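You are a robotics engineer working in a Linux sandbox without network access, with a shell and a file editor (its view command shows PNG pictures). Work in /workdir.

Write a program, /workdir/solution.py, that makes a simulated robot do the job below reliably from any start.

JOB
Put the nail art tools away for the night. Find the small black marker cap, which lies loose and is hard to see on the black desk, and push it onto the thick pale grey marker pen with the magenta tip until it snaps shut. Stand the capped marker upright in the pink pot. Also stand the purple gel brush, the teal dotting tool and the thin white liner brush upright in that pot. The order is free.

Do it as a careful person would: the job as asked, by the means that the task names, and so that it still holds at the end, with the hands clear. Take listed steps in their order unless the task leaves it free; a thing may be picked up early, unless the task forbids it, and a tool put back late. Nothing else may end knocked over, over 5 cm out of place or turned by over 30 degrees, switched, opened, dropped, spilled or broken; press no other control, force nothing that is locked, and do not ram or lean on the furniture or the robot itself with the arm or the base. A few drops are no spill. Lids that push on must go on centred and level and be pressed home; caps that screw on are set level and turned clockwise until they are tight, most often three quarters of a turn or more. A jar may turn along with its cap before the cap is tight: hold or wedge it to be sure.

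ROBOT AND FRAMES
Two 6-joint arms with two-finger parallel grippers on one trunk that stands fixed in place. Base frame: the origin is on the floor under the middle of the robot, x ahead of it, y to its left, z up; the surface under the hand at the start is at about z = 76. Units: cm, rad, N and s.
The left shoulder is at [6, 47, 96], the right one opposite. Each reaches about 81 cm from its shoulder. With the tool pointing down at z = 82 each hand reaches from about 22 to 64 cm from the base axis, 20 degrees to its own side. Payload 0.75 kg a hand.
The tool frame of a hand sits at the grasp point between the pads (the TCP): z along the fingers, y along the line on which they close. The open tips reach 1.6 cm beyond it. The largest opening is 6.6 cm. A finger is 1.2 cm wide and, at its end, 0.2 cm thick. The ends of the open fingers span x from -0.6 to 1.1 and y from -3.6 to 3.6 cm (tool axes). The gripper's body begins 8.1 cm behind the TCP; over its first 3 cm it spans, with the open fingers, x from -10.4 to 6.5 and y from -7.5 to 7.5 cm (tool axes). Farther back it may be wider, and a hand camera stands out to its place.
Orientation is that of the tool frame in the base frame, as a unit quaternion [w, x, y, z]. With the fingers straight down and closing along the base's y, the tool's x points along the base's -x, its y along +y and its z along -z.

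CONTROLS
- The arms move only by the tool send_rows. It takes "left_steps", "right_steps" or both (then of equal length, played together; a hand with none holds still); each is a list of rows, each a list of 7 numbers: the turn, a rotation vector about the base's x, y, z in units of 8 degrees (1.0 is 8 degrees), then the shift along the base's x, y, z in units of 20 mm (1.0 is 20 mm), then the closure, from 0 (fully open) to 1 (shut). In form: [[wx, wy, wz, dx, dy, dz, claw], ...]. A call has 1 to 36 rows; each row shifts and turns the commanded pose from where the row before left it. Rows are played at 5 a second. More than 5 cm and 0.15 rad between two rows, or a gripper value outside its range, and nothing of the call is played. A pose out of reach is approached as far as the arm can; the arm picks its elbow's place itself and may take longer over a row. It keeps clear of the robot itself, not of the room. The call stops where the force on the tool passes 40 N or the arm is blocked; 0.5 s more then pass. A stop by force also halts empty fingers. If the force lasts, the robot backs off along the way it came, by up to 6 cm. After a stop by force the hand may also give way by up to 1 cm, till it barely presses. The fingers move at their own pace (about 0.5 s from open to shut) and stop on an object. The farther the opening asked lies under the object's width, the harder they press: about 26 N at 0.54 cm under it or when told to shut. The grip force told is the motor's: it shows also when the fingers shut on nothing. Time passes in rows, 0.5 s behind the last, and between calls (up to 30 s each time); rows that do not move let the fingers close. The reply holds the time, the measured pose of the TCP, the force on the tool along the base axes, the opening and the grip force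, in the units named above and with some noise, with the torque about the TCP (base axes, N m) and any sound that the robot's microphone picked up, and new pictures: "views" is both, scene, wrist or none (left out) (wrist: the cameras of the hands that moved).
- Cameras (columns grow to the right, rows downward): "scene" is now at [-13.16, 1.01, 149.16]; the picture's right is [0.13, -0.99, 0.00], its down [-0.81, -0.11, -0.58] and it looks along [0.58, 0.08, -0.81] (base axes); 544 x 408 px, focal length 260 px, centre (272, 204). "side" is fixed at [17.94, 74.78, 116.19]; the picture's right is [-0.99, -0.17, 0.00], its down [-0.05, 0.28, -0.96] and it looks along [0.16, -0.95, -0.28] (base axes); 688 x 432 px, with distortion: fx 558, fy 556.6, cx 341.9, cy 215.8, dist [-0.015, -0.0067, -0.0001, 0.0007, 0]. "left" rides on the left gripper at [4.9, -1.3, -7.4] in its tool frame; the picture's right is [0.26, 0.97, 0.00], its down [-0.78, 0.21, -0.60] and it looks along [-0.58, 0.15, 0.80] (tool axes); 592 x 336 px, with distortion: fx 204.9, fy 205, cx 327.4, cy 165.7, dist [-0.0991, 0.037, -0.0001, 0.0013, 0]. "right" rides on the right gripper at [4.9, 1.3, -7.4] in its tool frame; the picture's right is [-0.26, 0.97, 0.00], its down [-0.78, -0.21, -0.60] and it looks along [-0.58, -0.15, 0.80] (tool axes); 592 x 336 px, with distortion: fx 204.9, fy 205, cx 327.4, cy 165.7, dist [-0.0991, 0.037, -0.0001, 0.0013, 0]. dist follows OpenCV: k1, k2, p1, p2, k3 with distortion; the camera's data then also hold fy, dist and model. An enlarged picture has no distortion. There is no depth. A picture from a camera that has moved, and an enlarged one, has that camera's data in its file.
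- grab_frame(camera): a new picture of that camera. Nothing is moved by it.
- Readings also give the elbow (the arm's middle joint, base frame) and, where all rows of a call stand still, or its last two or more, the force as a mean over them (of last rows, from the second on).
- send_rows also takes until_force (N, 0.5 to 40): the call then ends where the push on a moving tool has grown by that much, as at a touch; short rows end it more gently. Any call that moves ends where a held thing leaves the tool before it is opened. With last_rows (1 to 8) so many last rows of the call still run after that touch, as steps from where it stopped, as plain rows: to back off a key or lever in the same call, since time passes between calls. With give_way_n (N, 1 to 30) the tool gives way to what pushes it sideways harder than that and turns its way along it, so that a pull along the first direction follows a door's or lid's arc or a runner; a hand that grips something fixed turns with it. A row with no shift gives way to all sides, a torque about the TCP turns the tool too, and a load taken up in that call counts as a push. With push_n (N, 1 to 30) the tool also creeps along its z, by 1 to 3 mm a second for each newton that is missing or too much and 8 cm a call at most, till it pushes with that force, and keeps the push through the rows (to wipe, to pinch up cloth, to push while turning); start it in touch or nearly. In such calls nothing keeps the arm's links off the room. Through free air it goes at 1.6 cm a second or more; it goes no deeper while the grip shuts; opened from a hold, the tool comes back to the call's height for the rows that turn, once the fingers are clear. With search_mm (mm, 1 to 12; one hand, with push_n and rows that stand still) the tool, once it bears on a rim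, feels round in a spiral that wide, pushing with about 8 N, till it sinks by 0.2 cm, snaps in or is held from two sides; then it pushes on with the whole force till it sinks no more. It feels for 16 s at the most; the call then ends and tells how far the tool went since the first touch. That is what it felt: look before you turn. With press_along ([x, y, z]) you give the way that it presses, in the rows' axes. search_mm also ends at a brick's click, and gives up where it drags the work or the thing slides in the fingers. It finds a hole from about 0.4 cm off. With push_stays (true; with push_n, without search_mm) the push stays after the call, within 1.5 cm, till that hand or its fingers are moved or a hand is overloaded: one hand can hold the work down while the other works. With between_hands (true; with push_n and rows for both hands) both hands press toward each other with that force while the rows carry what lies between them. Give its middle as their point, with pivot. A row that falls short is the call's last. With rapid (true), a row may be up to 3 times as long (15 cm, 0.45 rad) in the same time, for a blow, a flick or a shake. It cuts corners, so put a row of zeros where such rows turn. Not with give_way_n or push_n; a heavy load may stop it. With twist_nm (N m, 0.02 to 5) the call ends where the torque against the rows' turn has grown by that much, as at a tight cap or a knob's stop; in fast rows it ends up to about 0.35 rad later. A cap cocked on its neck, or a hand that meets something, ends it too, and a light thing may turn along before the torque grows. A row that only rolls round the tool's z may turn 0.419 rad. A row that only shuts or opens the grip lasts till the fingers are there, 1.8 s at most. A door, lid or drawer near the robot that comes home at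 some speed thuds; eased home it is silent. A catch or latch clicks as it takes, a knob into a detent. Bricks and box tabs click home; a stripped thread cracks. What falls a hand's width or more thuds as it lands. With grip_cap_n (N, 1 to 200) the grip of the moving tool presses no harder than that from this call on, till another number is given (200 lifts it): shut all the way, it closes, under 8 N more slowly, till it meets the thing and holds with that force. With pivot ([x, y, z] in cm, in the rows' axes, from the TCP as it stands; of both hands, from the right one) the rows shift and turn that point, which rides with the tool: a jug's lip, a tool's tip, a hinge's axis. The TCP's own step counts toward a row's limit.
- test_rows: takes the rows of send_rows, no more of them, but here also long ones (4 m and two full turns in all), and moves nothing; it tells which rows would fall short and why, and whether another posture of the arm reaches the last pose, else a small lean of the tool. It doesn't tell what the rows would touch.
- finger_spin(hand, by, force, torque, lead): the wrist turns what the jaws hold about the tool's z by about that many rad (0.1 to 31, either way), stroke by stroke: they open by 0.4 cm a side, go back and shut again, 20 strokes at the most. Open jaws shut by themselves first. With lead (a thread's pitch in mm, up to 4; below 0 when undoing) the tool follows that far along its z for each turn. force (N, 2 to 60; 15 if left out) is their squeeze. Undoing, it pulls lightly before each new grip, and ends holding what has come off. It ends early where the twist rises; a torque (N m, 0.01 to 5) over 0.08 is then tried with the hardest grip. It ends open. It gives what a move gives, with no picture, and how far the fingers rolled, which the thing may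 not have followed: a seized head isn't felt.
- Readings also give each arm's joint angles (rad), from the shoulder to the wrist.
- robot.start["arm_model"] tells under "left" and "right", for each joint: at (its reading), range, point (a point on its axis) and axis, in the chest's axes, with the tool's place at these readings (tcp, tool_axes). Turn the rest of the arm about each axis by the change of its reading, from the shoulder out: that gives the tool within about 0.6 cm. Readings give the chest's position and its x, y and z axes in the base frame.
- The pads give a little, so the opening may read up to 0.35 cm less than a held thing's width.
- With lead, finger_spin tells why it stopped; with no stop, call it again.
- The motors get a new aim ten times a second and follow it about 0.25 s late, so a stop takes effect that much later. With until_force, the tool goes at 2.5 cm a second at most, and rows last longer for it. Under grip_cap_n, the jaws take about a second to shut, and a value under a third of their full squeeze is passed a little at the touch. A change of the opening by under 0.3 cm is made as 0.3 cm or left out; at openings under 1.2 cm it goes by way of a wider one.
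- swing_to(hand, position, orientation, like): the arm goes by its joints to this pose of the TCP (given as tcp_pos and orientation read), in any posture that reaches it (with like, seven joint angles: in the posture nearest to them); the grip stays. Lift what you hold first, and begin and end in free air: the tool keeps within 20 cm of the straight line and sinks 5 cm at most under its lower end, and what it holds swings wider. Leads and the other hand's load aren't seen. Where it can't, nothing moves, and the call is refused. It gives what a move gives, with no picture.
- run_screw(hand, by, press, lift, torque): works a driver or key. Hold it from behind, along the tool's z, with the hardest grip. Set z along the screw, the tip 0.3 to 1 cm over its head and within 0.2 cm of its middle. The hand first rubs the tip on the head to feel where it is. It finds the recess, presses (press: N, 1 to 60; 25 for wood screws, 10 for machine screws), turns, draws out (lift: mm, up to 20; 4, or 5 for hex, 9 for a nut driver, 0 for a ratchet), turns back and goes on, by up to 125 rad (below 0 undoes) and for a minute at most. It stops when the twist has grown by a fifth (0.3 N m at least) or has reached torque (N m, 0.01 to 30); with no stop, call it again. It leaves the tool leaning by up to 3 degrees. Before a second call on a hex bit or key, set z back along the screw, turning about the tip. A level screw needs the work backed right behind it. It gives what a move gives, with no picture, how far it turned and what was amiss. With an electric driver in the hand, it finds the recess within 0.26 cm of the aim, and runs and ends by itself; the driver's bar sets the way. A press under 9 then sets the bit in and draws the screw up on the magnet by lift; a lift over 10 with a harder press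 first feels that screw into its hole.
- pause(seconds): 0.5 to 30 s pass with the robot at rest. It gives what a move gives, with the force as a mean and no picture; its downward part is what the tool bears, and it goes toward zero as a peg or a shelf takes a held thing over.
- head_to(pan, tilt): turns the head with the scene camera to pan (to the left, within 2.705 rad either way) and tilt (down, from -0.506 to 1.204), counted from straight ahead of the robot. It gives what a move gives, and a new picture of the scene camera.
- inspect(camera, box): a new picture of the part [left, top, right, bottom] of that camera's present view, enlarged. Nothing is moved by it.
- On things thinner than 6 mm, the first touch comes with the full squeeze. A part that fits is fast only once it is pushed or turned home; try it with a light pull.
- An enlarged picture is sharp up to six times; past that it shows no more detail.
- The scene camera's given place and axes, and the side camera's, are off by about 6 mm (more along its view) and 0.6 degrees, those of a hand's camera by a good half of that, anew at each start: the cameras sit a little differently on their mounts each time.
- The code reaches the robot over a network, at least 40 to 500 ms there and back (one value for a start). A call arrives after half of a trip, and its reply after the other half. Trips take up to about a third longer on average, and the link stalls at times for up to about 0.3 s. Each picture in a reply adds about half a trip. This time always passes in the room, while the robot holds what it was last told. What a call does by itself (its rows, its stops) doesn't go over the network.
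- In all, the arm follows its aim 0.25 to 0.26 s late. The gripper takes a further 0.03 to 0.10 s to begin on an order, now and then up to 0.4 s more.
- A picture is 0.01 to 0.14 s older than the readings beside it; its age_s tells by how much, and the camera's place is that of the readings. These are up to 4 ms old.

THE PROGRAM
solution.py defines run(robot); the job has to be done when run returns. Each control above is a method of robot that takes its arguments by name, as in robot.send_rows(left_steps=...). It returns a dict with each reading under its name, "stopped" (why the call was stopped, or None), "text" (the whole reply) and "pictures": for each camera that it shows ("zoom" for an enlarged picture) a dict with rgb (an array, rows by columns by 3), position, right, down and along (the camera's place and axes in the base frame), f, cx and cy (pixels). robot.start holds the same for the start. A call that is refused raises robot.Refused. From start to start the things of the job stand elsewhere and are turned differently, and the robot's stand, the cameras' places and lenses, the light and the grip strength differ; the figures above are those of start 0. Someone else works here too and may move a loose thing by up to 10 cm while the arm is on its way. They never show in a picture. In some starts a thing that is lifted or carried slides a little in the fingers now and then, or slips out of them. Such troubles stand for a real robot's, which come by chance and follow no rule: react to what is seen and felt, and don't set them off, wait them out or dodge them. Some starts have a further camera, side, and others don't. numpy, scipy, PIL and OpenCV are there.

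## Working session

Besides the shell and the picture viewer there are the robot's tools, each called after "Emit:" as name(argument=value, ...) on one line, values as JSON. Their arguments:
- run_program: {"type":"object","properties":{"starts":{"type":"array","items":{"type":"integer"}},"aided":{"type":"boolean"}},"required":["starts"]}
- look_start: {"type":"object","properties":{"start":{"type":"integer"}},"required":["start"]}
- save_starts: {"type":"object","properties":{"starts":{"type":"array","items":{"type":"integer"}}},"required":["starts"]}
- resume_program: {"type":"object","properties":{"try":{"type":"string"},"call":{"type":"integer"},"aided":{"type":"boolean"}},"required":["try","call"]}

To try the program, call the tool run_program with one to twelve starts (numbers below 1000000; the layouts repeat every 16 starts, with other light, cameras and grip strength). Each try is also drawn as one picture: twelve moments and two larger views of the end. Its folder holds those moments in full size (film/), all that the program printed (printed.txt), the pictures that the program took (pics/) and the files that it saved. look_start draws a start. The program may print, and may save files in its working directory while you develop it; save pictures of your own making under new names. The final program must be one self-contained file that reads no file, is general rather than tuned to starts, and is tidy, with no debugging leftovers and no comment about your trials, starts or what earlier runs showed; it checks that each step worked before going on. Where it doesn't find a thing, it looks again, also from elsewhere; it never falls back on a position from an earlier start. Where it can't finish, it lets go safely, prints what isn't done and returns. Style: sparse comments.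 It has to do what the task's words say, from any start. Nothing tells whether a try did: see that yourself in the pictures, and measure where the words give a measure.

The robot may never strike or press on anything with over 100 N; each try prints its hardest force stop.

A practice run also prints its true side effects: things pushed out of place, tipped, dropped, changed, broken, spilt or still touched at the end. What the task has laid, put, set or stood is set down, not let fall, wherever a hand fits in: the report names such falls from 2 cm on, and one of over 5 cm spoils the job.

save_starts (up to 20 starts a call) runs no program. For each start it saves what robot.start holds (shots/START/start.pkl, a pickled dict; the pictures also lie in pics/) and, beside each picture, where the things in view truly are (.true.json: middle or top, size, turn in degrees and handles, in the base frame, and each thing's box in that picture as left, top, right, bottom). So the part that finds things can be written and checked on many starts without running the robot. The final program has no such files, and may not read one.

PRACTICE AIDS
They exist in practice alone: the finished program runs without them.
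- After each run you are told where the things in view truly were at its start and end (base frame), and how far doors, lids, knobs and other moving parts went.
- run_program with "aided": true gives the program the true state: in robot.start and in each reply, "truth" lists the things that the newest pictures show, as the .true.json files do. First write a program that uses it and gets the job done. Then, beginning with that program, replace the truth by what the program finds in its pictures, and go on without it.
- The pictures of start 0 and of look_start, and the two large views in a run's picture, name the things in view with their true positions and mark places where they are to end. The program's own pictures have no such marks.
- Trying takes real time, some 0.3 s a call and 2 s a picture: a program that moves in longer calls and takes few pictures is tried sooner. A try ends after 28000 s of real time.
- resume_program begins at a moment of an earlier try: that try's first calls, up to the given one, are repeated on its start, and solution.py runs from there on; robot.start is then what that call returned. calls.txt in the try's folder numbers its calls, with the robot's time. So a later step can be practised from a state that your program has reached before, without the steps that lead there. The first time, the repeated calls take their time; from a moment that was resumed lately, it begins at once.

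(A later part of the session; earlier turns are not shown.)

Emit:
run_program(starts=[2024,2025,2026,2027,2028,2029,2030,2031,2032,2033,2034,2035])

```text
start 2024: the program ran to its end; ended at 523 s after 267 calls; force stops 0; side effects: none; picture: runs/047_start2024/film.png
truly, at the start (base frame, cm): marker pen middle [39.1, 10.0, 76.6], turned -90.0 degrees; brush pot middle [53.7, -3.5, 79.8], turned -113.0 degrees; gel brush middle [30.9, 18.0, 76.4], turned -90.0 degrees; dotting tool middle [30.7, -4.0, 76.4], turned -90.0 degrees; liner brush middle [45.7, 22.0, 76.4], turned -90.0 degrees; marker cap middle [45.0, -3.0, 77.1], turned -90.0 degrees
truly, at the end (base frame, cm): marker pen middle [55.6, -4.0, 82.3], turned 105.0 degrees; brush pot middle [53.7, -3.5, 79.8], turned -113.0 degrees; gel brush middle [54.7, -1.2, 83.3], turned -76.0 degrees; dotting tool middle [53.6, -6.0, 83.5], turned 0.0 degrees; liner brush middle [51.2, -3.2, 83.5], turned -54.0 degrees; gel polish bottle middle [54.5, -42.7, 78.0], turned -46.0 degrees; swatch stick middle [57.0, -42.9, 76.2], turned -64.0 degrees; brush cap middle [56.6, -48.6, 76.8], turned 16.0 degrees; gel polish box lid middle [61.4, -20.8, 77.9], turned to -0.0 degrees (shut 0.0, open 150.0); marker cap middle [56.8, -4.4, 87.5], turned 73.0 degrees; gel polish box middle [61.6, -20.7, 76.9], turned -72.0 degrees
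truly, parts that move: gel polish box lid turns from 0 (shut) to 150 (open) degrees: -0 at the start, -0 to -0 on the way, -0 at the end; nail tip case lid turns from 0 (shut) to 115 (open) degrees: -0 at the start, -0 to -0 on the way, -0 at the end; ten second key slides from 0 (shut) to 2 (open) mm: -0 at the start, -0 to -0 on the way, -0 at the end; thirty second key slides from 0 (shut) to 2 (open) mm: -0 at the start, -0 to -0 on the way, -0 at the end; sixty second key slides from 0 (shut) to 2 (open) mm: -0 at the start, -0 to -0 on the way, -0 at the end; low heat key slides from 0 (shut) to 2 (open) mm: -0 at the start, -0 to -0 on the way, -0 at the end
Setback: the gel brush is not under the hand.
The marker is capped and all four tools stand in the pot.

start 2025: the program ran to its end; ended at 464 s after 263 calls; force stops 0; side effects: none; picture: runs/047_start2025/film.png
truly, at the start (base frame, cm): marker pen middle [39.1, 5.0, 76.6], turned -90.0 degrees; brush pot middle [54.2, -5.2, 79.8], turned 176.0 degrees; gel brush middle [30.9, 13.0, 76.4], turned -90.0 degrees; dotting tool middle [30.7, -9.0, 76.4], turned -90.0 degrees; liner brush middle [45.7, 17.0, 76.4], turned -90.0 degrees; marker cap middle [45.0, -8.0, 77.1], turned -90.0 degrees
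truly, at the end (base frame, cm): marker pen middle [56.1, -5.8, 82.3], turned 71.0 degrees; brush pot middle [54.2, -5.2, 79.8], turned 176.0 degrees; gel brush middle [55.5, -3.2, 83.3], turned 5.0 degrees; dotting tool middle [54.8, -7.7, 83.5], turned 0.0 degrees; liner brush middle [51.7, -4.7, 83.5], turned -69.0 degrees; gel polish bottle middle [54.5, -47.7, 78.0], turned -46.0 degrees; gel polish box lid middle [61.4, -25.8, 77.9], turned to -0.0 degrees (shut 0.0, open 150.0); swatch stick middle [57.0, -47.9, 76.2], turned -64.0 degrees; marker cap middle [57.0, -6.3, 87.6], turned 56.0 degrees; gel polish box middle [61.6, -25.7, 76.9], turned -72.0 degrees; brush cap middle [56.6, -53.6, 76.8], turned 16.0 degrees
truly, parts that move: gel polish box lid turns from 0 (shut) to 150 (open) degrees: -0 at the start, -0 to -0 on the way, -0 at the end; nail tip case lid turns from 0 (shut) to 115 (open) degrees: -0 at the start, -0 to -0 on the way, -0 at the end; ten second key slides from 0 (shut) to 2 (open) mm: -0 at the start, -0 to -0 on the way, -0 at the end; thirty second key slides from 0 (shut) to 2 (open) mm: -0 at the start, -0 to -0 on the way, -0 at the end; sixty second key slides from 0 (shut) to 2 (open) mm: -0 at the start, -0 to -0 on the way, -0 at the end
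The marker is capped and all four tools stand in the pot.

start 2026: the program ran to its end; ended at 481 s after 293 calls; force stops 0; side effects: none; picture: runs/047_start2026/film.png
truly, at the start (base frame, cm): marker pen middle [39.1, -5.0, 76.6], turned -90.0 degrees; brush pot middle [53.8, -3.5, 79.8], turned 52.0 degrees; gel brush middle [30.9, 3.0, 76.4], turned -90.0 degrees; dotting tool middle [30.7, -19.0, 76.4], turned -90.0 degrees; liner brush middle [45.7, 7.0, 76.4], turned -90.0 degrees; marker cap middle [45.0, -18.0, 77.1], turned -90.0 degrees
truly, at the end (base frame, cm): marker pen middle [55.8, -4.2, 82.3], turned 76.0 degrees; brush pot middle [53.8, -3.5, 79.8], turned 52.0 degrees; gel brush middle [55.2, -1.5, 83.3], turned -9.0 degrees; dotting tool middle [54.4, -5.8, 83.4], turned -59.0 degrees; liner brush middle [51.4, -3.3, 83.5], turned -70.0 degrees; gel polish box lid middle [61.4, -35.8, 77.9], turned to -0.0 degrees (shut 0.0, open 150.0); gel polish box middle [61.6, -35.7, 76.9], turned -72.0 degrees; marker cap middle [56.7, -4.6, 87.6], turned 86.0 degrees; gel polish bottle middle [54.5, -57.7, 78.0], turned -46.0 degrees; mixing cup middle [67.9, -33.9, 76.8], turned -90.0 degrees; swatch stick middle [57.0, -57.9, 76.2], turned -64.0 degrees
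truly, parts that move: gel polish box lid turns from 0 (shut) to 150 (open) degrees: -0 at the start, -0 to -0 on the way, -0 at the end; nail tip case lid turns from 0 (shut) to 115 (open) degrees: -0 at the start, -0 to -0 on the way, -0 at the end
Setback: the dotting tool is not under the hand.
The marker is capped and all four tools stand in the pot.

start 2027: the program ran to its end; ended at 508 s after 308 calls; force stops 0; side effects: none; picture: runs/047_start2027/film.png
truly, at the start (base frame, cm): marker pen middle [39.1, -5.0, 76.6], turned -90.0 degrees; brush pot middle [42.4, -11.9, 79.8], turned 163.0 degrees; gel brush middle [30.9, 3.0, 76.4], turned -90.0 degrees; dotting tool middle [30.7, -19.0, 76.4], turned -90.0 degrees; liner brush middle [45.7, 7.0, 76.4], turned -90.0 degrees; gel polish box lid middle [61.4, -35.8, 77.9], turned to -0.0 degrees (shut 0.0, open 150.0); gel polish box middle [61.6, -35.7, 76.9], turned -72.0 degrees
truly, at the end (base frame, cm): marker pen middle [43.8, -13.3, 82.3], turned 53.0 degrees; brush pot middle [42.4, -11.9, 79.8], turned 163.0 degrees; gel brush middle [44.3, -10.5, 83.4], turned -21.0 degrees; dotting tool middle [42.4, -9.4, 83.4], turned 35.0 degrees; liner brush middle [40.0, -12.5, 83.5], turned -31.0 degrees; marker cap middle [44.7, -14.0, 87.5], turned -54.0 degrees; gel polish box lid middle [61.4, -35.8, 77.9], turned to -0.0 degrees (shut 0.0, open 150.0); gel polish box middle [61.6, -35.7, 76.9], turned -72.0 degrees; gel polish bottle middle [54.5, -57.7, 78.0], turned -46.0 degrees; swatch stick middle [57.0, -57.9, 76.2], turned -64.0 degrees; mixing cup middle [67.9, -33.8, 76.8], turned -90.0 degrees
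truly, parts that move: gel polish box lid turns from 0 (shut) to 150 (open) degrees: -0 at the start, -0 to -0 on the way, -0 at the end; nail tip case lid turns from 0 (shut) to 115 (open) degrees: -0 at the start, -0 to -0 on the way, -0 at the end
The liner brush was let go inside the pot, but is hidden there.
The marker is capped and all four tools stand in the pot.

start 2028: the program ran to its end; ended at 528 s after 275 calls; force stops 0; side effects: none; picture: runs/047_start2028/film.png
truly, at the start (base frame, cm): marker pen middle [39.1, -5.0, 76.6], turned -90.0 degrees; brush pot middle [53.3, -2.7, 79.8], turned -164.0 degrees; gel brush middle [30.9, 3.0, 76.4], turned -90.0 degrees; dotting tool middle [30.7, -19.0, 76.4], turned -90.0 degrees; liner brush middle [45.7, 7.0, 76.4], turned -90.0 degrees; marker cap middle [45.0, -18.0, 77.1], turned -90.0 degrees
truly, at the end (base frame, cm): marker pen middle [55.2, -3.4, 82.3], turned 71.0 degrees; brush pot middle [53.3, -2.7, 79.8], turned -164.0 degrees; gel brush middle [55.1, -1.0, 83.4], turned -60.0 degrees; dotting tool middle [53.1, -0.2, 83.5], turned 34.0 degrees; liner brush middle [51.4, -4.3, 83.6], turned -20.0 degrees; gel polish box lid middle [61.4, -35.8, 77.9], turned to -0.0 degrees (shut 0.0, open 150.0); gel polish box middle [61.6, -35.7, 76.9], turned -72.0 degrees; gel polish bottle middle [54.5, -57.7, 78.0], turned -46.0 degrees; marker cap middle [56.5, -3.8, 87.5], turned 82.0 degrees; swatch stick middle [57.0, -57.9, 76.2], turned -64.0 degrees; mixing cup middle [67.9, -33.9, 76.8], turned -90.0 degrees
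truly, parts that move: gel polish box lid turns from 0 (shut) to 150 (open) degrees: -0 at the start, -0 to -0 on the way, -0 at the end; nail tip case lid turns from 0 (shut) to 115 (open) degrees: -0 at the start, -0 to -0 on the way, -0 at the end
The liner brush was let go inside the pot, but is hidden there.
The marker is capped and all four tools stand in the pot.

start 2029: the program ran to its end; ended at 427 s after 261 calls; force stops 0; side effects: none; picture: runs/047_start2029/film.png
truly, at the start (base frame, cm): marker pen middle [39.1, 10.0, 76.6], turned -90.0 degrees; brush pot middle [51.5, 1.5, 79.8], turned -116.0 degrees; gel brush middle [30.9, 18.0, 76.4], turned -90.0 degrees; dotting tool middle [30.7, -4.0, 76.4], turned -90.0 degrees; liner brush middle [45.7, 22.0, 76.4], turned -90.0 degrees; marker cap middle [45.0, -3.0, 77.1], turned -90.0 degrees
truly, at the end (base frame, cm): marker pen middle [53.5, 1.3, 82.3], turned 109.0 degrees; brush pot middle [51.5, 1.5, 79.8], turned -116.0 degrees; gel brush middle [51.9, 3.8, 83.3], turned 9.0 degrees; dotting tool middle [51.9, -1.0, 83.5], turned 13.0 degrees; liner brush middle [49.0, 1.8, 83.5], turned -59.0 degrees; gel polish bottle middle [54.5, -42.7, 78.0], turned -46.0 degrees; swatch stick middle [57.0, -42.9, 76.2], turned -64.0 degrees; brush cap middle [56.6, -48.6, 76.8], turned 16.0 degrees; gel polish box lid middle [61.4, -20.8, 77.9], turned to -0.0 degrees (shut 0.0, open 150.0); gel polish box middle [61.6, -20.7, 76.9], turned -72.0 degrees; marker cap middle [54.8, 1.2, 87.5], turned 31.0 degrees
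truly, parts that move: gel polish box lid turns from 0 (shut) to 150 (open) degrees: -0 at the start, -0 to -0 on the way, -0 at the end; nail tip case lid turns from 0 (shut) to 115 (open) degrees: -0 at the start, -0 to -0 on the way, -0 at the end; ten second key slides from 0 (shut) to 2 (open) mm: -0 at the start, -0 to -0 on the way, -0 at the end; thirty second key slides from 0 (shut) to 2 (open) mm: -0 at the start, -0 to -0 on the way, -0 at the end
The liner brush was let go inside the pot, but is hidden there.
The marker is capped and all four tools stand in the pot.

start 2030: the program ran to its end; ended at 405 s after 254 calls; force stops 0; side effects: none; picture: runs/047_start2030/film.png
truly, at the start (base frame, cm): marker pen middle [39.1, -5.0, 76.6], turned -90.0 degrees; brush pot middle [50.6, -7.6, 79.8], turned 98.0 degrees; gel brush middle [30.9, 3.0, 76.4], turned -90.0 degrees; dotting tool middle [30.7, -19.0, 76.4], turned -90.0 degrees; liner brush middle [45.7, 7.0, 76.4], turned -90.0 degrees; marker cap middle [45.0, -18.0, 77.1], turned -90.0 degrees; gel polish box lid middle [61.4, -35.8, 77.9], turned to -0.0 degrees (shut 0.0, open 150.0); gel polish box middle [61.6, -35.7, 76.9], turned -72.0 degrees
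truly, at the end (base frame, cm): marker pen middle [52.1, -9.1, 82.3], turned 60.0 degrees; brush pot middle [50.6, -7.6, 79.8], turned 98.0 degrees; gel brush middle [51.9, -5.5, 83.4], turned 18.0 degrees; dotting tool middle [50.2, -10.0, 83.5], turned -22.0 degrees; liner brush middle [48.1, -7.5, 83.5], turned -74.0 degrees; marker cap middle [52.8, -10.0, 87.5], turned -62.0 degrees; gel polish box lid middle [61.4, -35.8, 77.9], turned to -0.0 degrees (shut 0.0, open 150.0); gel polish box middle [61.6, -35.7, 76.9], turned -72.0 degrees; gel polish bottle middle [54.5, -57.7, 78.0], turned -46.0 degrees; swatch stick middle [57.0, -57.9, 76.2], turned -64.0 degrees; mixing cup middle [67.9, -33.9, 76.8], turned -90.0 degrees
truly, parts that move: gel polish box lid turns from 0 (shut) to 150 (open) degrees: -0 at the start, -0 to -0 on the way, -0 at the end; nail tip case lid turns from 0 (shut) to 115 (open) degrees: -0 at the start, -0 to -0 on the way, -0 at the end
The marker is capped and all four tools stand in the pot.

start 2031: the program ran to its end; ended at 866 s after 424 calls; force stops 0; side effects: none; picture: runs/047_start2031/film.png
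truly, at the start (base frame, cm): marker pen middle [39.1, 5.0, 76.6], turned -90.0 degrees; brush pot middle [50.8, 1.5, 79.8], turned 176.0 degrees; gel brush middle [30.9, 13.0, 76.4], turned -90.0 degrees; dotting tool middle [30.7, -9.0, 76.4], turned -90.0 degrees; liner brush middle [45.7, 17.0, 76.4], turned -90.0 degrees; marker cap middle [45.0, -8.0, 77.1], turned -90.0 degrees
truly, at the end (base frame, cm): marker pen middle [52.8, 1.5, 82.3], turned 75.0 degrees; brush pot middle [50.8, 1.5, 79.8], turned 176.0 degrees; gel brush middle [51.4, 3.9, 83.3], turned 9.0 degrees; dotting tool middle [51.4, -1.0, 83.4], turned 6.0 degrees; liner brush middle [48.3, 1.8, 83.5], turned -59.0 degrees; gel polish bottle middle [54.5, -47.7, 78.0], turned -46.0 degrees; gel polish box lid middle [61.4, -25.8, 77.9], turned to -0.0 degrees (shut 0.0, open 150.0); swatch stick middle [57.0, -47.9, 76.2], turned -64.0 degrees; gel polish box middle [61.6, -25.7, 76.9], turned -72.0 degrees; marker cap middle [54.0, 1.5, 87.5], turned 11.0 degrees; brush cap middle [56.6, -53.6, 76.8], turned 16.0 degrees
truly, parts that move: gel polish box lid turns from 0 (shut) to 150 (open) degrees: -0 at the start, -0 to -0 on the way, -0 at the end; nail tip case lid turns from 0 (shut) to 115 (open) degrees: -0 at the start, -0 to -0 on the way, -0 at the end
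Setback: the cap is not to be seen.
The liner brush was let go inside the pot, but is hidden there.
The marker is capped and all four tools stand in the pot.

start 2032: the program ran to its end; ended at 607 s after 297 calls; force stops 0; side effects: none; picture: runs/047_start2032/film.png
truly, at the start (base frame, cm): marker pen middle [39.1, 5.0, 76.6], turned -90.0 degrees; brush pot middle [52.6, 2.2, 79.8], turned -162.0 degrees; gel brush middle [30.9, 13.0, 76.4], turned -90.0 degrees; dotting tool middle [30.7, -9.0, 76.4], turned -90.0 degrees; liner brush middle [45.7, 17.0, 76.4], turned -90.0 degrees; marker cap middle [45.0, -8.0, 77.1], turned -90.0 degrees
truly, at the end (base frame, cm): marker pen middle [54.6, 2.2, 82.3], turned 109.0 degrees; brush pot middle [52.6, 2.2, 79.8], turned -162.0 degrees; gel brush middle [54.0, 4.3, 83.3], turned -2.0 degrees; dotting tool middle [53.0, -0.2, 83.5], turned -14.0 degrees; liner brush middle [50.2, 3.0, 83.5], turned -65.0 degrees; gel polish bottle middle [54.5, -47.7, 78.0], turned -46.0 degrees; gel polish box lid middle [61.4, -25.8, 77.9], turned to -0.0 degrees (shut 0.0, open 150.0); swatch stick middle [57.0, -47.9, 76.2], turned -64.0 degrees; gel polish box middle [61.6, -25.7, 76.9], turned -72.0 degrees; brush cap middle [56.6, -53.6, 76.8], turned 16.0 degrees; marker cap middle [55.7, 2.2, 87.5], turned 90.0 degrees
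truly, parts that move: gel polish box lid turns from 0 (shut) to 150 (open) degrees: -0 at the start, -0 to -0 on the way, -0 at the end; nail tip case lid turns from 0 (shut) to 115 (open) degrees: -0 at the start, -0 to -0 on the way, -0 at the end
The marker is capped and all four tools stand in the pot.

start 2033: the program ran to its end; ended at 431 s after 263 calls; force stops 0; side effects: none; picture: runs/047_start2033/film.png
truly, at the start (base frame, cm): marker pen middle [39.1, 0.0, 76.6], turned -90.0 degrees; brush pot middle [51.9, 0.6, 79.8], turned -139.0 degrees; gel brush middle [30.9, 8.0, 76.4], turned -90.0 degrees; dotting tool middle [30.7, -14.0, 76.4], turned -90.0 degrees; liner brush middle [45.7, 12.0, 76.4], turned -90.0 degrees; marker cap middle [45.0, -13.0, 77.1], turned -90.0 degrees; gel polish box lid middle [61.4, -30.8, 77.9], turned to -0.0 degrees (shut 0.0, open 150.0); gel polish box middle [61.6, -30.7, 76.9], turned -72.0 degrees
truly, at the end (base frame, cm): marker pen middle [54.0, 0.7, 82.3], turned 111.0 degrees; brush pot middle [51.9, 0.6, 79.8], turned -139.0 degrees; gel brush middle [53.2, 2.6, 83.3], turned 0.0 degrees; dotting tool middle [52.9, -1.8, 83.5], turned -4.0 degrees; liner brush middle [49.3, 0.4, 83.5], turned -74.0 degrees; gel polish box lid middle [61.4, -30.8, 77.9], turned to -0.0 degrees (shut 0.0, open 150.0); gel polish bottle middle [54.5, -52.7, 78.0], turned -46.0 degrees; gel polish box middle [61.6, -30.7, 76.9], turned -72.0 degrees; swatch stick middle [57.0, -52.9, 76.2], turned -64.0 degrees; marker cap middle [55.1, 0.9, 87.5], turned 90.0 degrees; brush cap middle [56.6, -58.6, 76.8], turned 16.0 degrees
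truly, parts that move: gel polish box lid turns from 0 (shut) to 150 (open) degrees: -0 at the start, -0 to -0 on the way, -0 at the end; nail tip case lid turns from 0 (shut) to 115 (open) degrees: -0 at the start, -0 to -0 on the way, -0 at the end
The marker is capped and all four tools stand in the pot.

start 2034: the program ran to its end; ended at 445 s after 261 calls; force stops 0; side effects: none; picture: runs/047_start2034/film.png
truly, at the start (base frame, cm): marker pen middle [39.1, 5.0, 76.6], turned -90.0 degrees; brush pot middle [53.2, -6.5, 79.8], turned 163.0 degrees; gel brush middle [30.9, 13.0, 76.4], turned -90.0 degrees; dotting tool middle [30.7, -9.0, 76.4], turned -90.0 degrees; liner brush middle [45.7, 17.0, 76.4], turned -90.0 degrees; marker cap middle [45.0, -8.0, 77.1], turned -90.0 degrees
truly, at the end (base frame, cm): marker pen middle [55.2, -6.4, 82.3], turned 88.0 degrees; brush pot middle [53.2, -6.5, 79.8], turned 163.0 degrees; gel brush middle [53.4, -9.0, 83.3], turned -18.0 degrees; dotting tool middle [53.8, -4.2, 83.4], turned 38.0 degrees; liner brush middle [50.7, -6.5, 83.6], turned -62.0 degrees; gel polish bottle middle [54.5, -47.7, 78.0], turned -46.0 degrees; marker cap middle [56.2, -6.4, 87.6], turned 70.0 degrees; gel polish box lid middle [61.4, -25.8, 77.9], turned to -0.0 degrees (shut 0.0, open 150.0); swatch stick middle [57.0, -47.9, 76.2], turned -64.0 degrees; gel polish box middle [61.6, -25.7, 76.9], turned -72.0 degrees; brush cap middle [56.6, -53.6, 76.8], turned 16.0 degrees
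truly, parts that move: gel polish box lid turns from 0 (shut) to 150 (open) degrees: -0 at the start, -0 to -0 on the way, -0 at the end; nail tip case lid turns from 0 (shut) to 115 (open) degrees: -0 at the start, -0 to -0 on the way, -0 at the end; ten second key slides from 0 (shut) to 2 (open) mm: -0 at the start, -0 to -0 on the way, -0 at the end; thirty second key slides from 0 (shut) to 2 (open) mm: -0 at the start, -0 to -0 on the way, -0 at the end; sixty second key slides from 0 (shut) to 2 (open) mm: -0 at the start, -0 to -0 on the way, -0 at the end
The liner brush was let go inside the pot, but is hidden there.
The marker is capped and all four tools stand in the pot.

start 2035: the program ran to its end; ended at 777 s after 445 calls; force stops 0; side effects: none; picture: runs/047_start2035/film.png
truly, at the start (base frame, cm): marker pen middle [39.1, -5.0, 76.6], turned -90.0 degrees; brush pot middle [54.2, 0.9, 79.8], turned 56.0 degrees; gel brush middle [30.9, 3.0, 76.4], turned -90.0 degrees; dotting tool middle [30.7, -19.0, 76.4], turned -90.0 degrees; liner brush middle [45.7, 7.0, 76.4], turned -90.0 degrees; marker cap middle [45.0, -18.0, 77.1], turned -90.0 degrees; gel polish box lid middle [61.4, -35.8, 77.9], turned to -0.0 degrees (shut 0.0, open 150.0); gel polish box middle [61.6, -35.7, 76.9], turned -72.0 degrees; jar lid middle [72.0, -15.0, 78.1], turned -90.0 degrees; mixing cup middle [67.9, -33.9, 76.8], turned -90.0 degrees; nail tip case lid middle [71.9, -8.0, 77.9], turned to -0.0 degrees (shut 0.0, open 115.0); nail tip case middle [72.0, -8.0, 76.9], turned -90.0 degrees; nail buffer middle [70.8, -35.2, 77.9], turned -87.0 degrees
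truly, at the end (base frame, cm): marker pen middle [30.7, -0.5, 76.6], turned -90.0 degrees; brush pot middle [54.2, 0.9, 79.8], turned 56.0 degrees; gel brush middle [56.6, 0.9, 83.3], turned 0.0 degrees; dotting tool middle [55.5, -1.2, 83.5], turned 27.0 degrees; liner brush middle [53.8, 3.3, 83.5], turned -1.0 degrees; gel polish box lid middle [61.4, -35.8, 77.9], turned to -0.0 degrees (shut 0.0, open 150.0); marker cap middle [42.1, -4.1, 77.1], turned -40.0 degrees; gel polish box middle [61.6, -35.7, 76.9], turned -72.0 degrees; gel polish bottle middle [54.5, -57.7, 78.0], turned -46.0 degrees; mixing cup middle [67.9, -33.9, 76.8], turned -90.0 degrees
truly, parts that move: gel polish box lid turns from 0 (shut) to 150 (open) degrees: -0 at the start, -0 to -0 on the way, -0 at the end; nail tip case lid turns from 0 (shut) to 115 (open) degrees: -0 at the start, -0 to -0 on the way, -0 at the end
Setback: the marker is not under the hand.
Setback: the cap has to be moved first.
Setback: the marker has to be moved first.
Setback: the marker has to be moved first.
Setback: the marker has to be moved first.
Setback: the marker has to be moved first.
Setback: the marker has to be moved first.
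Setback: the marker has to be moved first.
Setback: the marker has to be moved first.
Not done: cap the marker, stand the marker in the pot.
```

View /workdir/runs/047_start2035/film.png

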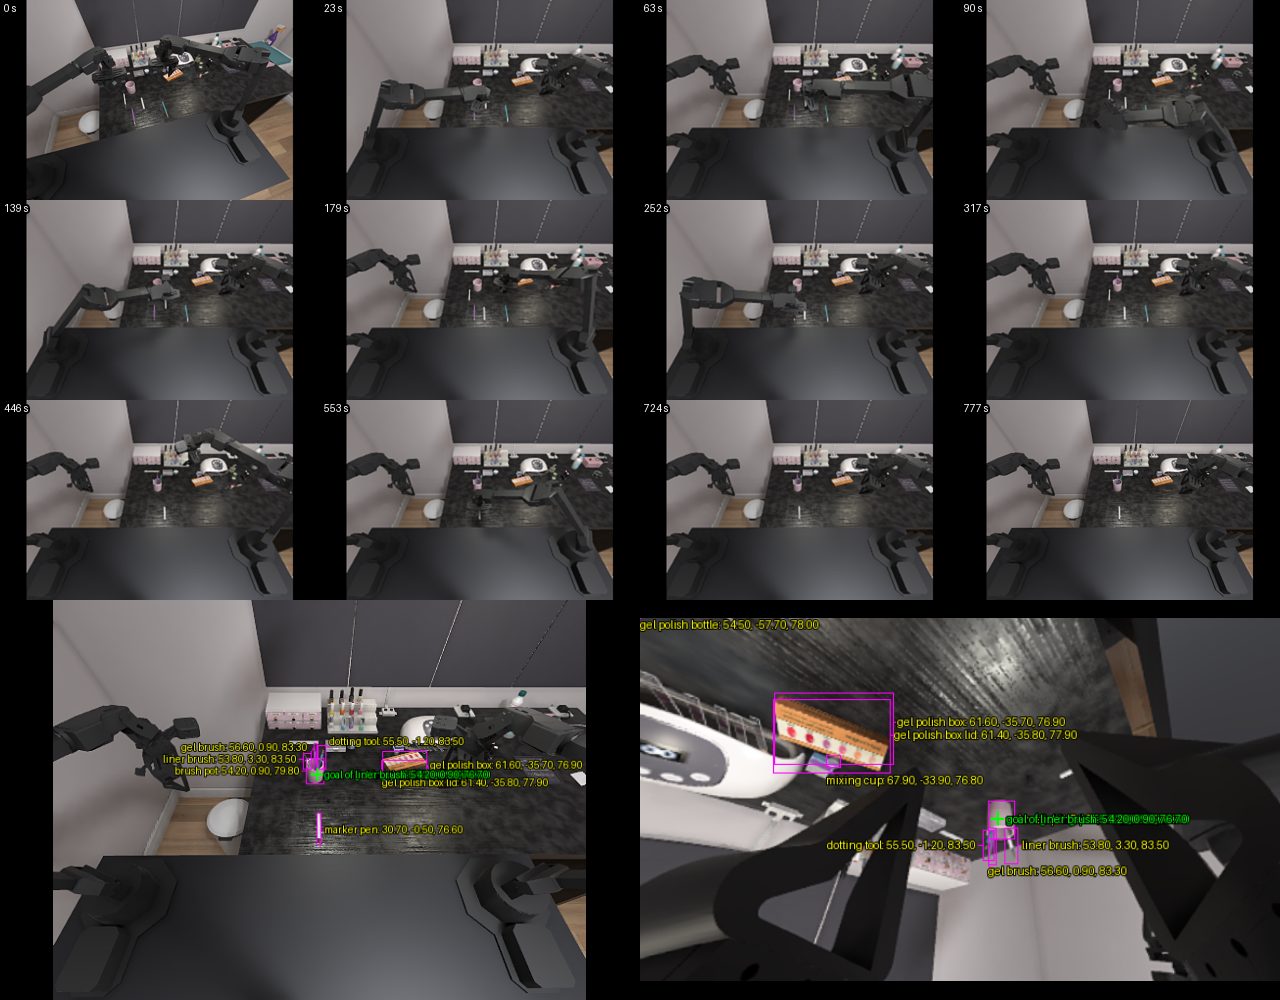

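```bash
cd /workdir && cp solution.py /tmp/final_047.py && rm -rf /tmp/dev_047 && cp -r dev /tmp/dev_047 && cat dev/p7_job.py
```

```text
# ---------------------------------------------------------------- taking and putting down

def pinch(thing, along, rotation, gap=0.0):
    """The tool's pose with the fingertips around a place on a thing and a gap above the desk."""
    position = thing.at(along) - rotation @ (FINGERTIP - 0.25 * Z)
    return position + Z * (gap - tip_height((position, rotation), 2 * thing.radius)), rotation


def tip_height(pose, opening):
    return (pose[0] + hand_shape(round(opening, 1))[:2] @ pose[1].T)[..., 2].min() - DESK


def side_grasp(thing, along, lean, tilt, facing=1):
    """Across a lying thing, the fingers leaning towards its base and tilted about its axis."""
    down = turn(thing.axis * tilt) @ (-Z * np.cos(lean) - thing.axis * np.sin(lean))
    return pinch(thing, along, frame(down, thing.axis * facing))


def top_grasp(thing, azimuth, lean):
    """Over a standing thing, the fingers leaning along an azimuth."""
    down = heading(azimuth) * np.sin(lean) - Z * np.cos(lean)
    return pinch(thing, 0.45, frame(down, -heading(azimuth)), 0.1)


def ranked(options):
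    return sorted((option for option in options if np.isfinite(option[0])), key=lambda option: option[0])


def best(options, trouble):
    """What follows the cost in the cheapest option."""
    options = ranked(options)
    if not options:
        raise Trouble(trouble)
    return options[0][1:]


def pose_cost(arm, poses, opening, beads, least=0.25):
    cost = max(arm.strain(arm.joints(pose)) for pose in poses)
    return cost + crowding(min(hand_gap(pose, opening, beads) for pose in poses), least) if np.isfinite(cost) else cost


def fit_hold(arm, view, onlookers):
    """Where a held rod is, from that hand's view and those of onlookers: (share of its edges that agree, pose).

    It may have slid along the pads and swung between them.
    """
    rod, views, (position, rotation), (base, axis) = arm.load, [view] + onlookers, arm.pose(), arm.hold
    along, across = (FINGERTIP - base) @ axis, np.cross(Y, axis)

    def family(x):
        turned = unit(axis + across * x[..., 3:4] + Y * x[..., 4:5])
        middle = base + axis * (along + x[..., :1]) + across * x[..., 1:2] + Y * x[..., 2:3]
        return position + (middle - turned * along) @ rotation.T, turned @ rotation.T

    spread = np.array([0.5, 0.2, 0.1, 0.1, 0.03])
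    trials = grid(span(-2.4, 2.4, 0.4), (-0.4, 0, 0.4), [0], span(-0.6, 0.6, 0.04), [0])
    slid = search(rod, views, family, trials, spread / 2, keep=1)[0][1]
    refine = functools.partial(fit, rod, views, family, spread=spread, reaches=(0.5, 0.25, 0.12, 0.07), drifting=onlookers)
    rival = refine(slid)[1]
    x, share = refine(np.zeros(5))
    if rival > share + 0.05:
        x, share = refine(slid)
    return share, family(x)


AZIMUTHS = np.arange(36) * np.pi / 18
HOVER = 8.5


class Handler(Scout):
    """Takes things from the desk and puts them back."""

    def grasps(self, arm, thing, makeshift=False):
        """Ways for a hand to take a thing, as (cost, function that gives the pose), the best first.

        Makeshift ways are only good for moving it to a better place.
        """
        if thing.axis[2] > 0.7:
            ways = [(2 * (lean - 0.2) ** 2, top_grasp, azimuth, lean)
                    for azimuth in AZIMUTHS[::2] for lean in (0.1, 0.25, 0.4, 0.55)]
        elif makeshift:
            places = (2.5, 4.5, 7, 9.5) if thing.is_rod else [0.7]
            ways = [(0.06 * (along - 7) ** 2 + 2 * lean ** 2 + 2 * tilt ** 2 - 0.3 * facing,
                     side_grasp, along, lean, tilt, facing)
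                    for along, lean, tilt, facing in grid(places, span(-0.6, 0.6, 0.3), span(-0.6, 0.6, 0.2), (1, -1))]
        else:
            along, lean = {'marker': (8.2, 0.44), 'cap': (0.5, 0.8)}.get(thing.name, (9.2, 0.38))
            ways = [(25 * tilt ** 2 + 4 * less, side_grasp, along, lean - less, tilt)
                    for less, tilt in grid((0, 0.08, 0.16), span(-0.3, 0.3, 0.05))]
        beads, opening = self.obstacles(skip=[thing]), 2 * thing.radius + 1.4
        ways = [(cost, functools.partial(way, thing, *numbers)) for cost, way, *numbers in ways]
        return ranked((cost + pose_cost(arm, [raised(way(), d) for d in (0, 2.5, 5, 8)], opening, beads, 0), way)
                      for cost, way in ways)

    def track_pot(self, views):
        """Follow the pot; where that fails, lift the hands out of the view with their loads and look again."""
        before = self.pot.base
        moved = self.follow_pot(views)
        if np.isinf(moved):
            self.pot.state = 'lost'
            for arm in self.arms_in_turn():
                self.withdraw(arm)
                self.park(arm)
            self.take_stock()
            self.false_alarms += norm(self.pot.base - before) < 1
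        return moved

    def mind_pot(self):
        """Follow the pot if the head sees that it has left its place; tell how far it has moved.

        After two false alarms, only seeing the pot somewhere else counts.
        """
        views = [self.view_of_pot(self.head)]
        if not missing(self.pot, views):
            return 0
        if self.false_alarms < 2:
            return self.track_pot(views)
        return np.nan_to_num(self.follow_pot(views), posinf=0)

    def expect_room(self, arm, pose):
        moved = self.mind_pot()
        beads = np.concatenate([thing.beads() for thing in self.things.values() if thing is self.pot or thing.state == 'potted'])
        if np.isinf(moved) or moved > 1 and bead_gap(arm.beads(pose, 2.4), beads) < 2:
            raise Trouble('the pot has been moved')

    def approach(self, arm, pose, offset):
        """Go to an offset from a pose, looking before and after whether the pot has been put in the way."""
        self.expect_room(arm, pose)
        self.travel(arm, shifted(pose, offset))
        self.expect_room(arm, pose)

    def take(self, arm, thing, grasp):
        """Pick a thing up from the desk, looking at it twice on the way down."""
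        ends = np.array([0, thing.length])
        planned = thing.at(ends)
        self.grip(arm, FULL_OPENING)
        self.approach(arm, grasp(), Z * 8)
        if not self.locate(thing, [self.look(arm, planned, 2.5)], thing.at(thing.body / 2), 3):
            thing.state = 'lost'
        if thing.state == 'lost' or norm(thing.at(ends) - planned).max() > 2:
            raise Trouble(f'the {thing.name} is not where it was')
        self.grip(arm, 2 * thing.radius + 1.4)
        self.slide(arm, raised(grasp(), 1.6 if thing.is_rod else 2.6), 0.25)
        if not measure(thing, [self.look(arm, thing.at(ends), 1.0)], 0.2):
            thing.state = 'lost'
            raise Trouble(f'the {thing.name} is not under the hand')
        self.slide(arm, grasp(), 0.15, pace=0.6)
        if thing.is_rod or thing.misses:
            touching = raised(grasp(), -0.35 * min(thing.is_rod + thing.misses, 2))
            self.drive(arm, self.line(arm, touching), free=False, pace=0.4)
            self.relax(arm)
        self.grip(arm, 0)
        if arm.opening < 2 * thing.radius - 0.45:
            thing.state, thing.misses = 'lost', thing.misses + 1
            raise Trouble(f'the fingers missed the {thing.name}')
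        base, axis = hold_of(arm.pose(), thing.pose)
        arm.load, arm.hold, thing.state = thing, (base * [1, 0, 1], unit(axis * [1, 0, 1])), 'held'
        self.slide(arm, raised(arm.pose(), 4))

    def onlookers(self, arm, points):
        """Pictures of what a hand is doing, from the other hand and the head."""
        return [self.look(camera, points, 3.5) for camera in (self.other(arm), self.head)]

    def check_hold(self, arm, onlookers=None):
        """Measure how a rod sits in the fingers, from more sides if in doubt; tell how far an end has shifted (inf if unsure)."""
        rod, other, ends = arm.load, self.other(arm), np.array([0, arm.load.length])
        before = rod.at(ends)
        onlookers = onlookers or self.onlookers(arm, before)
        view = self.look(arm, before, 2.5)
        share, pose = fit_hold(arm, view, onlookers)
        if share < 0.68 and not other.load:
            more = self.views_from(other, rod.at(4), 24, 9, (0.7, 1.3), sorted(other.mirror * np.array([0.4, 2.4])))
            self.park(other)
            share, pose = fit_hold(arm, view, onlookers + more)
        if share < 0.45:
            return np.inf
        rod.pose = pose
        arm.note_hold()
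        return norm(rod.at(ends) - before).max()

    def let_go(self, arm, state):
        thing, arm.load = arm.load, None
        thing.state = state
        self.grip(arm, 2 * thing.radius + 1.0)
        self.slide(arm, backed(arm.pose(), 6), pace=0.8)

    def put_down(self, arm):
        """Set a hand's load down on a free part of the desk that both hands reach."""
        thing, beads, options = arm.load, self.obstacles(arm), []
        if thing.is_rod:
            self.check_hold(arm)
        for place in grid(span(32, 46, 3.5), span(-12, 12, 4)):
            rests = [(abs(swing) + (not thing.is_rod), thing.lying(np.r_[place, np.pi + swing]), -Z)
                     for swing in span(-1.5, 1.5, 0.5)]
            rests += [(0, thing.standing(place), heading(azimuth)) for azimuth in AZIMUTHS[::3] if not thing.is_rod]
            for cost, rest, pointing in rests:
                pose = tool_pose(arm.hold, rest, pointing)
                pose = raised(pose, max(0.05 - tip_height(pose, arm.opening), 0))
                cost += 0.01 * norm(place - [39, 0]) ** 2 + 5 * crowding(bead_gap(thing.beads(rest), beads) - 0.5)
                options.append((cost + pose_cost(arm, [pose, raised(pose, 4), backed(pose, 6)], 2.4, beads), pose))
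        pose, = best(options, f'there is no room to put the {thing.name} down')
        self.approach(arm, pose, Z * 4)
        self.slide(arm, pose, pace=0.8)
        self.settle(arm, pose, 0.25, slack=1.5)
        self.let_go(arm, 'loose')

    def withdraw(self, arm):
        """Move a hand straight away from what it was working at."""
        pose = arm.pose()
        if arm.load:
            over_pot = self.pot.state == 'lost' or norm((arm.load.base - self.pot.base)[:2]) < self.pot.radius + 1
            rise = max(DESK + (self.pot.length + 1.8 if over_pot else 3) - arm.load.base[2], 2.5 * (arm.load is self.cap))
            if rise > 1:
                self.slide(arm, raised(pose, rise), 0.6)
        else:
            away = backed(pose, np.clip(5 - self.room(arm, arm.q, self.obstacles(arm)), 0, 5))
            if norm(away[0] - pose[0]) > 1 and away[0][2] > pose[0][2] and np.isfinite(arm.strain(arm.joints(away))):
                self.slide(arm, away)

    def arms_in_turn(self):
        """The arms in the order in which they can leave: an empty one first, and the cap before the marker."""
        return sorted(self.arms, key=lambda arm: (arm.load is not None, arm.load is not self.cap))

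    def clear_hands(self):
        """Empty both hands and park them."""
        for arm in self.arms_in_turn():
            self.withdraw(arm)
            if arm.load:
                self.put_down(arm)
            self.park(arm)
            if arm.claw:
                self.grip(arm, FULL_OPENING)

    def bring_nearer(self, thing):
        """Move a thing to where there is more room to work on it."""
        options = [(cost, arm, grasp) for arm in self.arms for cost, grasp in self.grasps(arm, thing, makeshift=True)[:1]]
        if not options:
            thing.state = 'lost'
        arm, grasp = best(options, f'the {thing.name} cannot be reached')
        self.take(arm, thing, grasp)
        raise Trouble(f'the {thing.name} has to be moved first')


# ---------------------------------------------------------------- the job

class Job(Handler):
    """Caps the marker and stands the tools in the pot."""

    TRIES = 9
    NECK_TOP, PECKS, HARDEST_PUSH = 1.2, 14, 35

    def stands(self, arm, hold):
        """Places where a hand can stand the marker on the desk, as (cost, foot, pointing), the best first."""
        beads, options = self.obstacles(skip=[self.marker]), []
        for foot in grid(span(30, 46, 4), span(-16, 16, 4), [DESK]):
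            cost = crowding(bead_gap(self.marker.beads((foot, Z)), beads) - 1.5) + 0.03 * abs(foot[0] - 40)
            for pointing in heading(AZIMUTHS) if np.isfinite(cost) else ():
                pose = tool_pose(hold, (foot, Z), pointing)
                options.append((cost + pose_cost(arm, [pose, raised(pose, 4)], 1.2, beads), foot, pointing))
        return ranked(options)

    def presses(self, arm, hold, seat, beads):
        """Ways for a hand to have the cap home on the marker, as (cost, pointing), the best first."""
        poses = [(tool_pose(hold, seat, pointing), pointing) for pointing in heading(AZIMUTHS)]
        return ranked((pose_cost(arm, [shifted(pose, seat[1] * d) for d in (0, 5)], 2.4, beads), pointing)
                      for pose, pointing in poses)

    def plan_capping(self):
        """Plans of which hand takes the marker, how, where it stands it, and how the other hand takes the cap."""
        plans, things = [], self.obstacles(skip=[self.marker, self.cap])
        for holder in self.arms:
            presser = self.other(holder)
            picks = self.grasps(presser, self.cap)[:6]
            for grasp_cost, grasp in self.grasps(holder, self.marker)[:1] if picks else ():
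                hold = hold_of(grasp(), self.marker.pose)
                grasp_cost += min([5] + [slot[0] / 2 for slot in self.slots(holder, self.marker, hold)[:1]])
                for stand_cost, foot, pointing in self.stands(holder, hold)[:40]:
                    holding = holder.beads(tool_pose(hold, (foot, Z), pointing), 1.2)
                    beads, seat = np.r_[things, holding, self.marker.beads((foot, Z))[:12]], (foot + Z * self.marker.body, Z)
                    for pick_cost, pick in picks:
                        for press_cost, _ in self.presses(presser, hold_of(pick(), self.cap.pose), seat, beads)[:1]:
                            cost = pose_cost(presser, [raised(pick(), d) for d in (0, 4, 8)], 4, beads, 1) + press_cost
                            plans.append((grasp_cost + stand_cost + pick_cost + cost, holder, grasp, foot, pointing, pick))
        return ranked(plans)

    def stand_marker(self, arm, foot, pointing):
        self.approach(arm, tool_pose(arm.hold, (foot, Z), pointing), Z * 3)
        self.check_hold(arm)
        for _ in range(3):
            pose = tool_pose(arm.hold, (foot - Z * 0.05, Z), pointing)
            if not np.isfinite(pose_cost(arm, [pose], arm.opening, self.obstacles(arm), 0)):
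                break
            self.slide(arm, raised(pose, 0.8), 0.3)
            self.slide(arm, pose, 0.2, pace=0.4)
            if self.check_hold(arm) < 0.4:
                return
        raise Trouble('the marker does not stand straight')

    def sight_seat(self, arm):
        """Where the cap has to go, as the camera of the hand that holds it sees the marker standing on the desk."""
        marker = self.marker

        def family(x):
            return marker.base + x, marker.axis

        view = self.look(arm, marker.at(np.array([7, 13])), 1.2)
        lift = Z * np.clip(DESK - marker.base[2], -0.1, 0.4)
        shift, share = fit(marker, [view], family, lift, [0.2, 0.2, 0.05])
        return marker.at(marker.body) + (shift if share > 0.4 else lift)

    def sight_mouth(self, arm, seat):
        """Where the cap has to go, from the gap between its mouth and the neck as both hands see it."""
        points = self.marker.at(np.array([9.5, 12.5]))
        views = [self.look(camera, points, 1.2) for camera in (self.other(arm), arm)]
        offset = mouth_offset(self.cap, self.marker, arm.pose()[1], views)
        return seat if offset is None else self.cap.base - offset

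    def start_cap(self, arm, pointing):
        """Try the cap lightly on the neck until it goes over; return its seat.

        It lands a little short, because the arm gives way outwards as it presses.
        """
        def above(height, aside=0.0):
            return tool_pose(arm.hold, (seat + aside + axis * height, axis), pointing)

        def over():
            return (self.cap.base - seat) @ axis < self.NECK_TOP - 0.25

        seat, axis = self.marker.at(self.marker.body), self.marker.axis
        short = unit((arm.shoulder - seat) * [1, 1, 0]) * 0.22
        self.slide(arm, above(2.6), 0.2)
        seat = self.sight_seat(arm)
        for count in range(self.PECKS):
            scatter = self.rng.normal(size=3) * [1, 1, 0] * min(0.006 * count, 0.1)
            self.slide(arm, above(self.NECK_TOP + 0.7, short + scatter), pace=0.4)
            self.slide(arm, above(self.NECK_TOP + 0.3, short + scatter), 0.1, pace=0.4)
            seat = self.sight_mouth(arm, seat)
            way = above(self.NECK_TOP - 0.05, short + scatter), above(self.NECK_TOP - 0.6, scatter)
            self.drive(arm, [arm.joints(pose) for pose in way], free=False, pace=0.2)
            if over():
                seat = self.sight_mouth(arm, seat)
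                if over():
                    return seat
        raise Trouble('the cap does not go over the neck')

    def press(self, arm, home):
        """Push the cap down, harder and harder and keeping it straight, until it snaps; tell whether it did."""
        axis = self.marker.axis
        for _ in range(20):
            height = (arm.pose()[0] - home[0]) @ axis
            if 'snap' in self.heard or arm.force @ axis > self.HARDEST_PUSH or height < -0.6:
                break
            straighten = arm.joints(shifted(home, axis * height)) - arm.q
            if self.command(arm, [arm.aim + arm.push(-3 * axis) + 0.7 * straighten], pace=0.3, rest=2):
                break
        self.drive(arm, [arm.q])
        return 'snap' in self.heard

    def neck_shows(self):
        """Whether either hand's camera sees the magenta neck of the marker."""
        points = self.marker.at(self.marker.body + span(-0.6, 1.8, 0.1))
        views = [self.look(arm, points, 1.2) for arm in self.arms]
        return any(((view.value('magenta', points) > 0.5) & view.shows(points)).sum() > 2 for view in views)

    def cap_marker(self):
        """Stand the marker on the desk with one hand and press the cap on with the other. It stays in the first."""
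        marker, cap = self.marker, self.cap
        plans = self.plan_capping()
        if not plans:
            self.bring_nearer(max(marker, cap, key=lambda thing: norm(thing.at(thing.body / 2) - [39, 0, DESK])))
        _, holder, grasp, foot, pointing, pick = plans[0]
        presser = self.other(holder)
        self.park(presser)
        self.take(holder, marker, grasp)
        self.stand_marker(holder, foot, pointing)
        self.take(presser, cap, pick)
        seat = marker.at(marker.body), marker.axis
        presses = self.presses(presser, presser.hold, seat, self.obstacles(presser, [marker]))
        pointing, = best(presses, 'the cap cannot be brought to the marker')
        self.approach(presser, tool_pose(presser.hold, seat, pointing), marker.axis * 5)
        self.heard = ''
        home = tool_pose(presser.hold, (self.start_cap(presser, pointing), marker.axis), pointing)
        snapped = self.press(presser, home)
        if not snapped:
            self.grip(presser, 2.4)
            self.slide(presser, shifted(home, marker.axis * 1.3), 0.15)
            self.grip(presser, 0)
            snapped = self.press(presser, shifted(home, marker.axis * 0.5))
        if not snapped and self.neck_shows():
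            raise Trouble('the cap did not snap on')
        bare = marker.tip, marker.length
        marker.tip, marker.length = 'black', marker.body + cap.length
        self.let_go(presser, 'on')
        if self.neck_shows():
            cap.state, (marker.tip, marker.length) = 'lost', bare
            raise Trouble('the cap is not on the marker')
        self.park(presser)
        return holder

    def slots(self, arm, rod, hold):
        """Ways for a hand to stand a rod in the pot, leaning towards the rim, as (cost, pose), the best first.

        The far side is filled first, so that the hand need not come down among the tips of the others.
        """
        pot, options, opening = self.pot, [], 2 * rod.radius + 1.0
        potted = [other for other in self.rods if other.state == 'potted']
        beads = self.obstacles(skip=[rod, self.cap] + potted)
        company = np.concatenate([other.beads() for other in potted] + [[[0, 0, 0, 1.0]]])
        passed = np.concatenate([company - [0, 0, height, 0] for height in range(7)])
        passed = passed[passed[:, 2] > DESK + pot.length - 2]
        for outward in heading(AZIMUTHS[::2]):
            butt = pot.at(POT_FLOOR) + outward * 0.75
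            axis = unit(pot.at(pot.length) + outward * (POT_MOUTH - rod.radius - 0.3) - butt)
            own = rod.beads((butt, axis))
            cost = 3.5 * (len(potted) < 3) * (1 - outward[0]) + min(2 * np.exp(-bead_gap(own[:8], company) / 0.4), 2.5)
            cost += 3 * np.exp(-bead_gap(own[10:], company))
            for pointing in heading(AZIMUTHS):
                for rise in (0.2, 0.8, 1.4):
                    pose = tool_pose(hold, (butt + Z * rise, axis), pointing)
                    effort = pose_cost(arm, [pose, raised(pose, 4), raised(pose, HOVER), backed(pose, 6)], opening, beads, 0.55)
                    if np.isfinite(effort):
                        gap = hand_gap(pose, opening, passed)
                        options.append((cost + effort + 3 * rise + 4 * np.exp(-gap / 0.6) + 30 * max(0.4 - gap, 0), pose))
                    if np.isfinite(effort) or not np.isfinite(arm.strain(arm.joints(pose))):
                        break
        return ranked(options)

    def fetch(self, rod):
        """Take a rod with the hand that can best stand it in the pot."""
        options = []
        for arm in self.arms:
            for cost, grasp in self.grasps(arm, rod)[:1]:
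                options += [(cost + slot[0], arm, grasp) for slot in self.slots(arm, rod, hold_of(grasp(), rod.pose))[:1]]
        if not options:
            self.bring_nearer(rod)
        arm, grasp = best(options, f'the {rod.name} cannot be reached')
        self.park(self.other(arm))
        self.take(arm, rod, grasp)
        return arm

    def lower_into_pot(self, arm):
        """Bring a rod over the pot and down into it; tell whether both were where they should be."""
        pot, rod = self.pot, arm.load
        pose, = best(self.slots(arm, rod, arm.hold), f'the {arm.name} hand cannot bring the {rod.name} to the pot')
        (butt, axis), pointing, before = arm.carried(pose), pose[1][:, 2], pot.base
        self.park(self.other(arm))
        self.travel(arm, raised(pose, HOVER))
        self.watch_pot(self.other(arm))
        views = self.onlookers(arm, [pot.base, rod.at(rod.length)])
        if max(self.check_hold(arm, views), self.track_pot(views)) > 0.9:
            return False
        pose = tool_pose(arm.hold, (butt + pot.base - before, axis), pointing)
        self.slide(arm, raised(pose, HOVER), 0.25)
        self.slide(arm, raised(pose, 1.0), 0.25)
        self.slide(arm, pose, 0.25, pace=0.5)
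        return self.track_pot([self.view_of_pot(camera) for camera in (self.other(arm), self.head)]) < 1.5

    def stand_in_pot(self, arm):
        rod = arm.load
        for _ in range(5):
            self.withdraw(arm)
            self.mind_pot()
            if self.lower_into_pot(arm):
                break
        else:
            raise Trouble(f'the {rod.name} could not be lined up with the pot')
        self.let_go(arm, 'potted')
        self.park(arm)
        self.grip(arm, FULL_OPENING)
        if rod not in self.review_pot() and not self.look_in_pot(rod):
            if self.locate(rod, [self.survey()]):
                raise Trouble(f'the {rod.name} did not stay in the pot')
            print(f'The {rod.name} was let go inside the pot, but is hidden there.')

    def put_away(self, rod):
        bare = rod.tip == 'magenta'
        for thing in [self.cap] * bare + [rod]:
            self.clear_hands()
            self.take_stock()
            self.find(thing)
        if rod.state != 'potted':
            self.stand_in_pot(self.cap_marker() if bare else self.fetch(rod))

    def work(self):
        tries = dict.fromkeys(self.rods, 0)
        for _ in range(self.TRIES * len(self.rods)):
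            waiting = [rod for rod in self.rods if rod.state != 'potted' and tries[rod] < self.TRIES]
            if not waiting:
                break
            rod = min(waiting, key=lambda rod: tries[rod] // 3)
            tries[rod] += 1
            try:
                if not self.calibrated:
                    self.calibrate()
                self.put_away(rod)
            except (Trouble, self.robot.Refused) as trouble:
                print(f'Setback: {trouble}.')

    def finish(self):
        """Let go of everything, move the hands clear and say what is left to do."""
        for _ in range(3):
            with contextlib.suppress(Trouble, self.robot.Refused):
                self.clear_hands()
        left = ['cap the marker'] * (self.cap.state != 'on')
        left += [f'stand the {rod.name} in the pot' for rod in self.rods if rod.state != 'potted']
        print('Not done: ' + ', '.join(left) + '.' if left else 'The marker is capped and all four tools stand in the pot.')


def run(robot):
    job = Job(robot)
    try:
        job.work()
    finally:
        job.finish()
```

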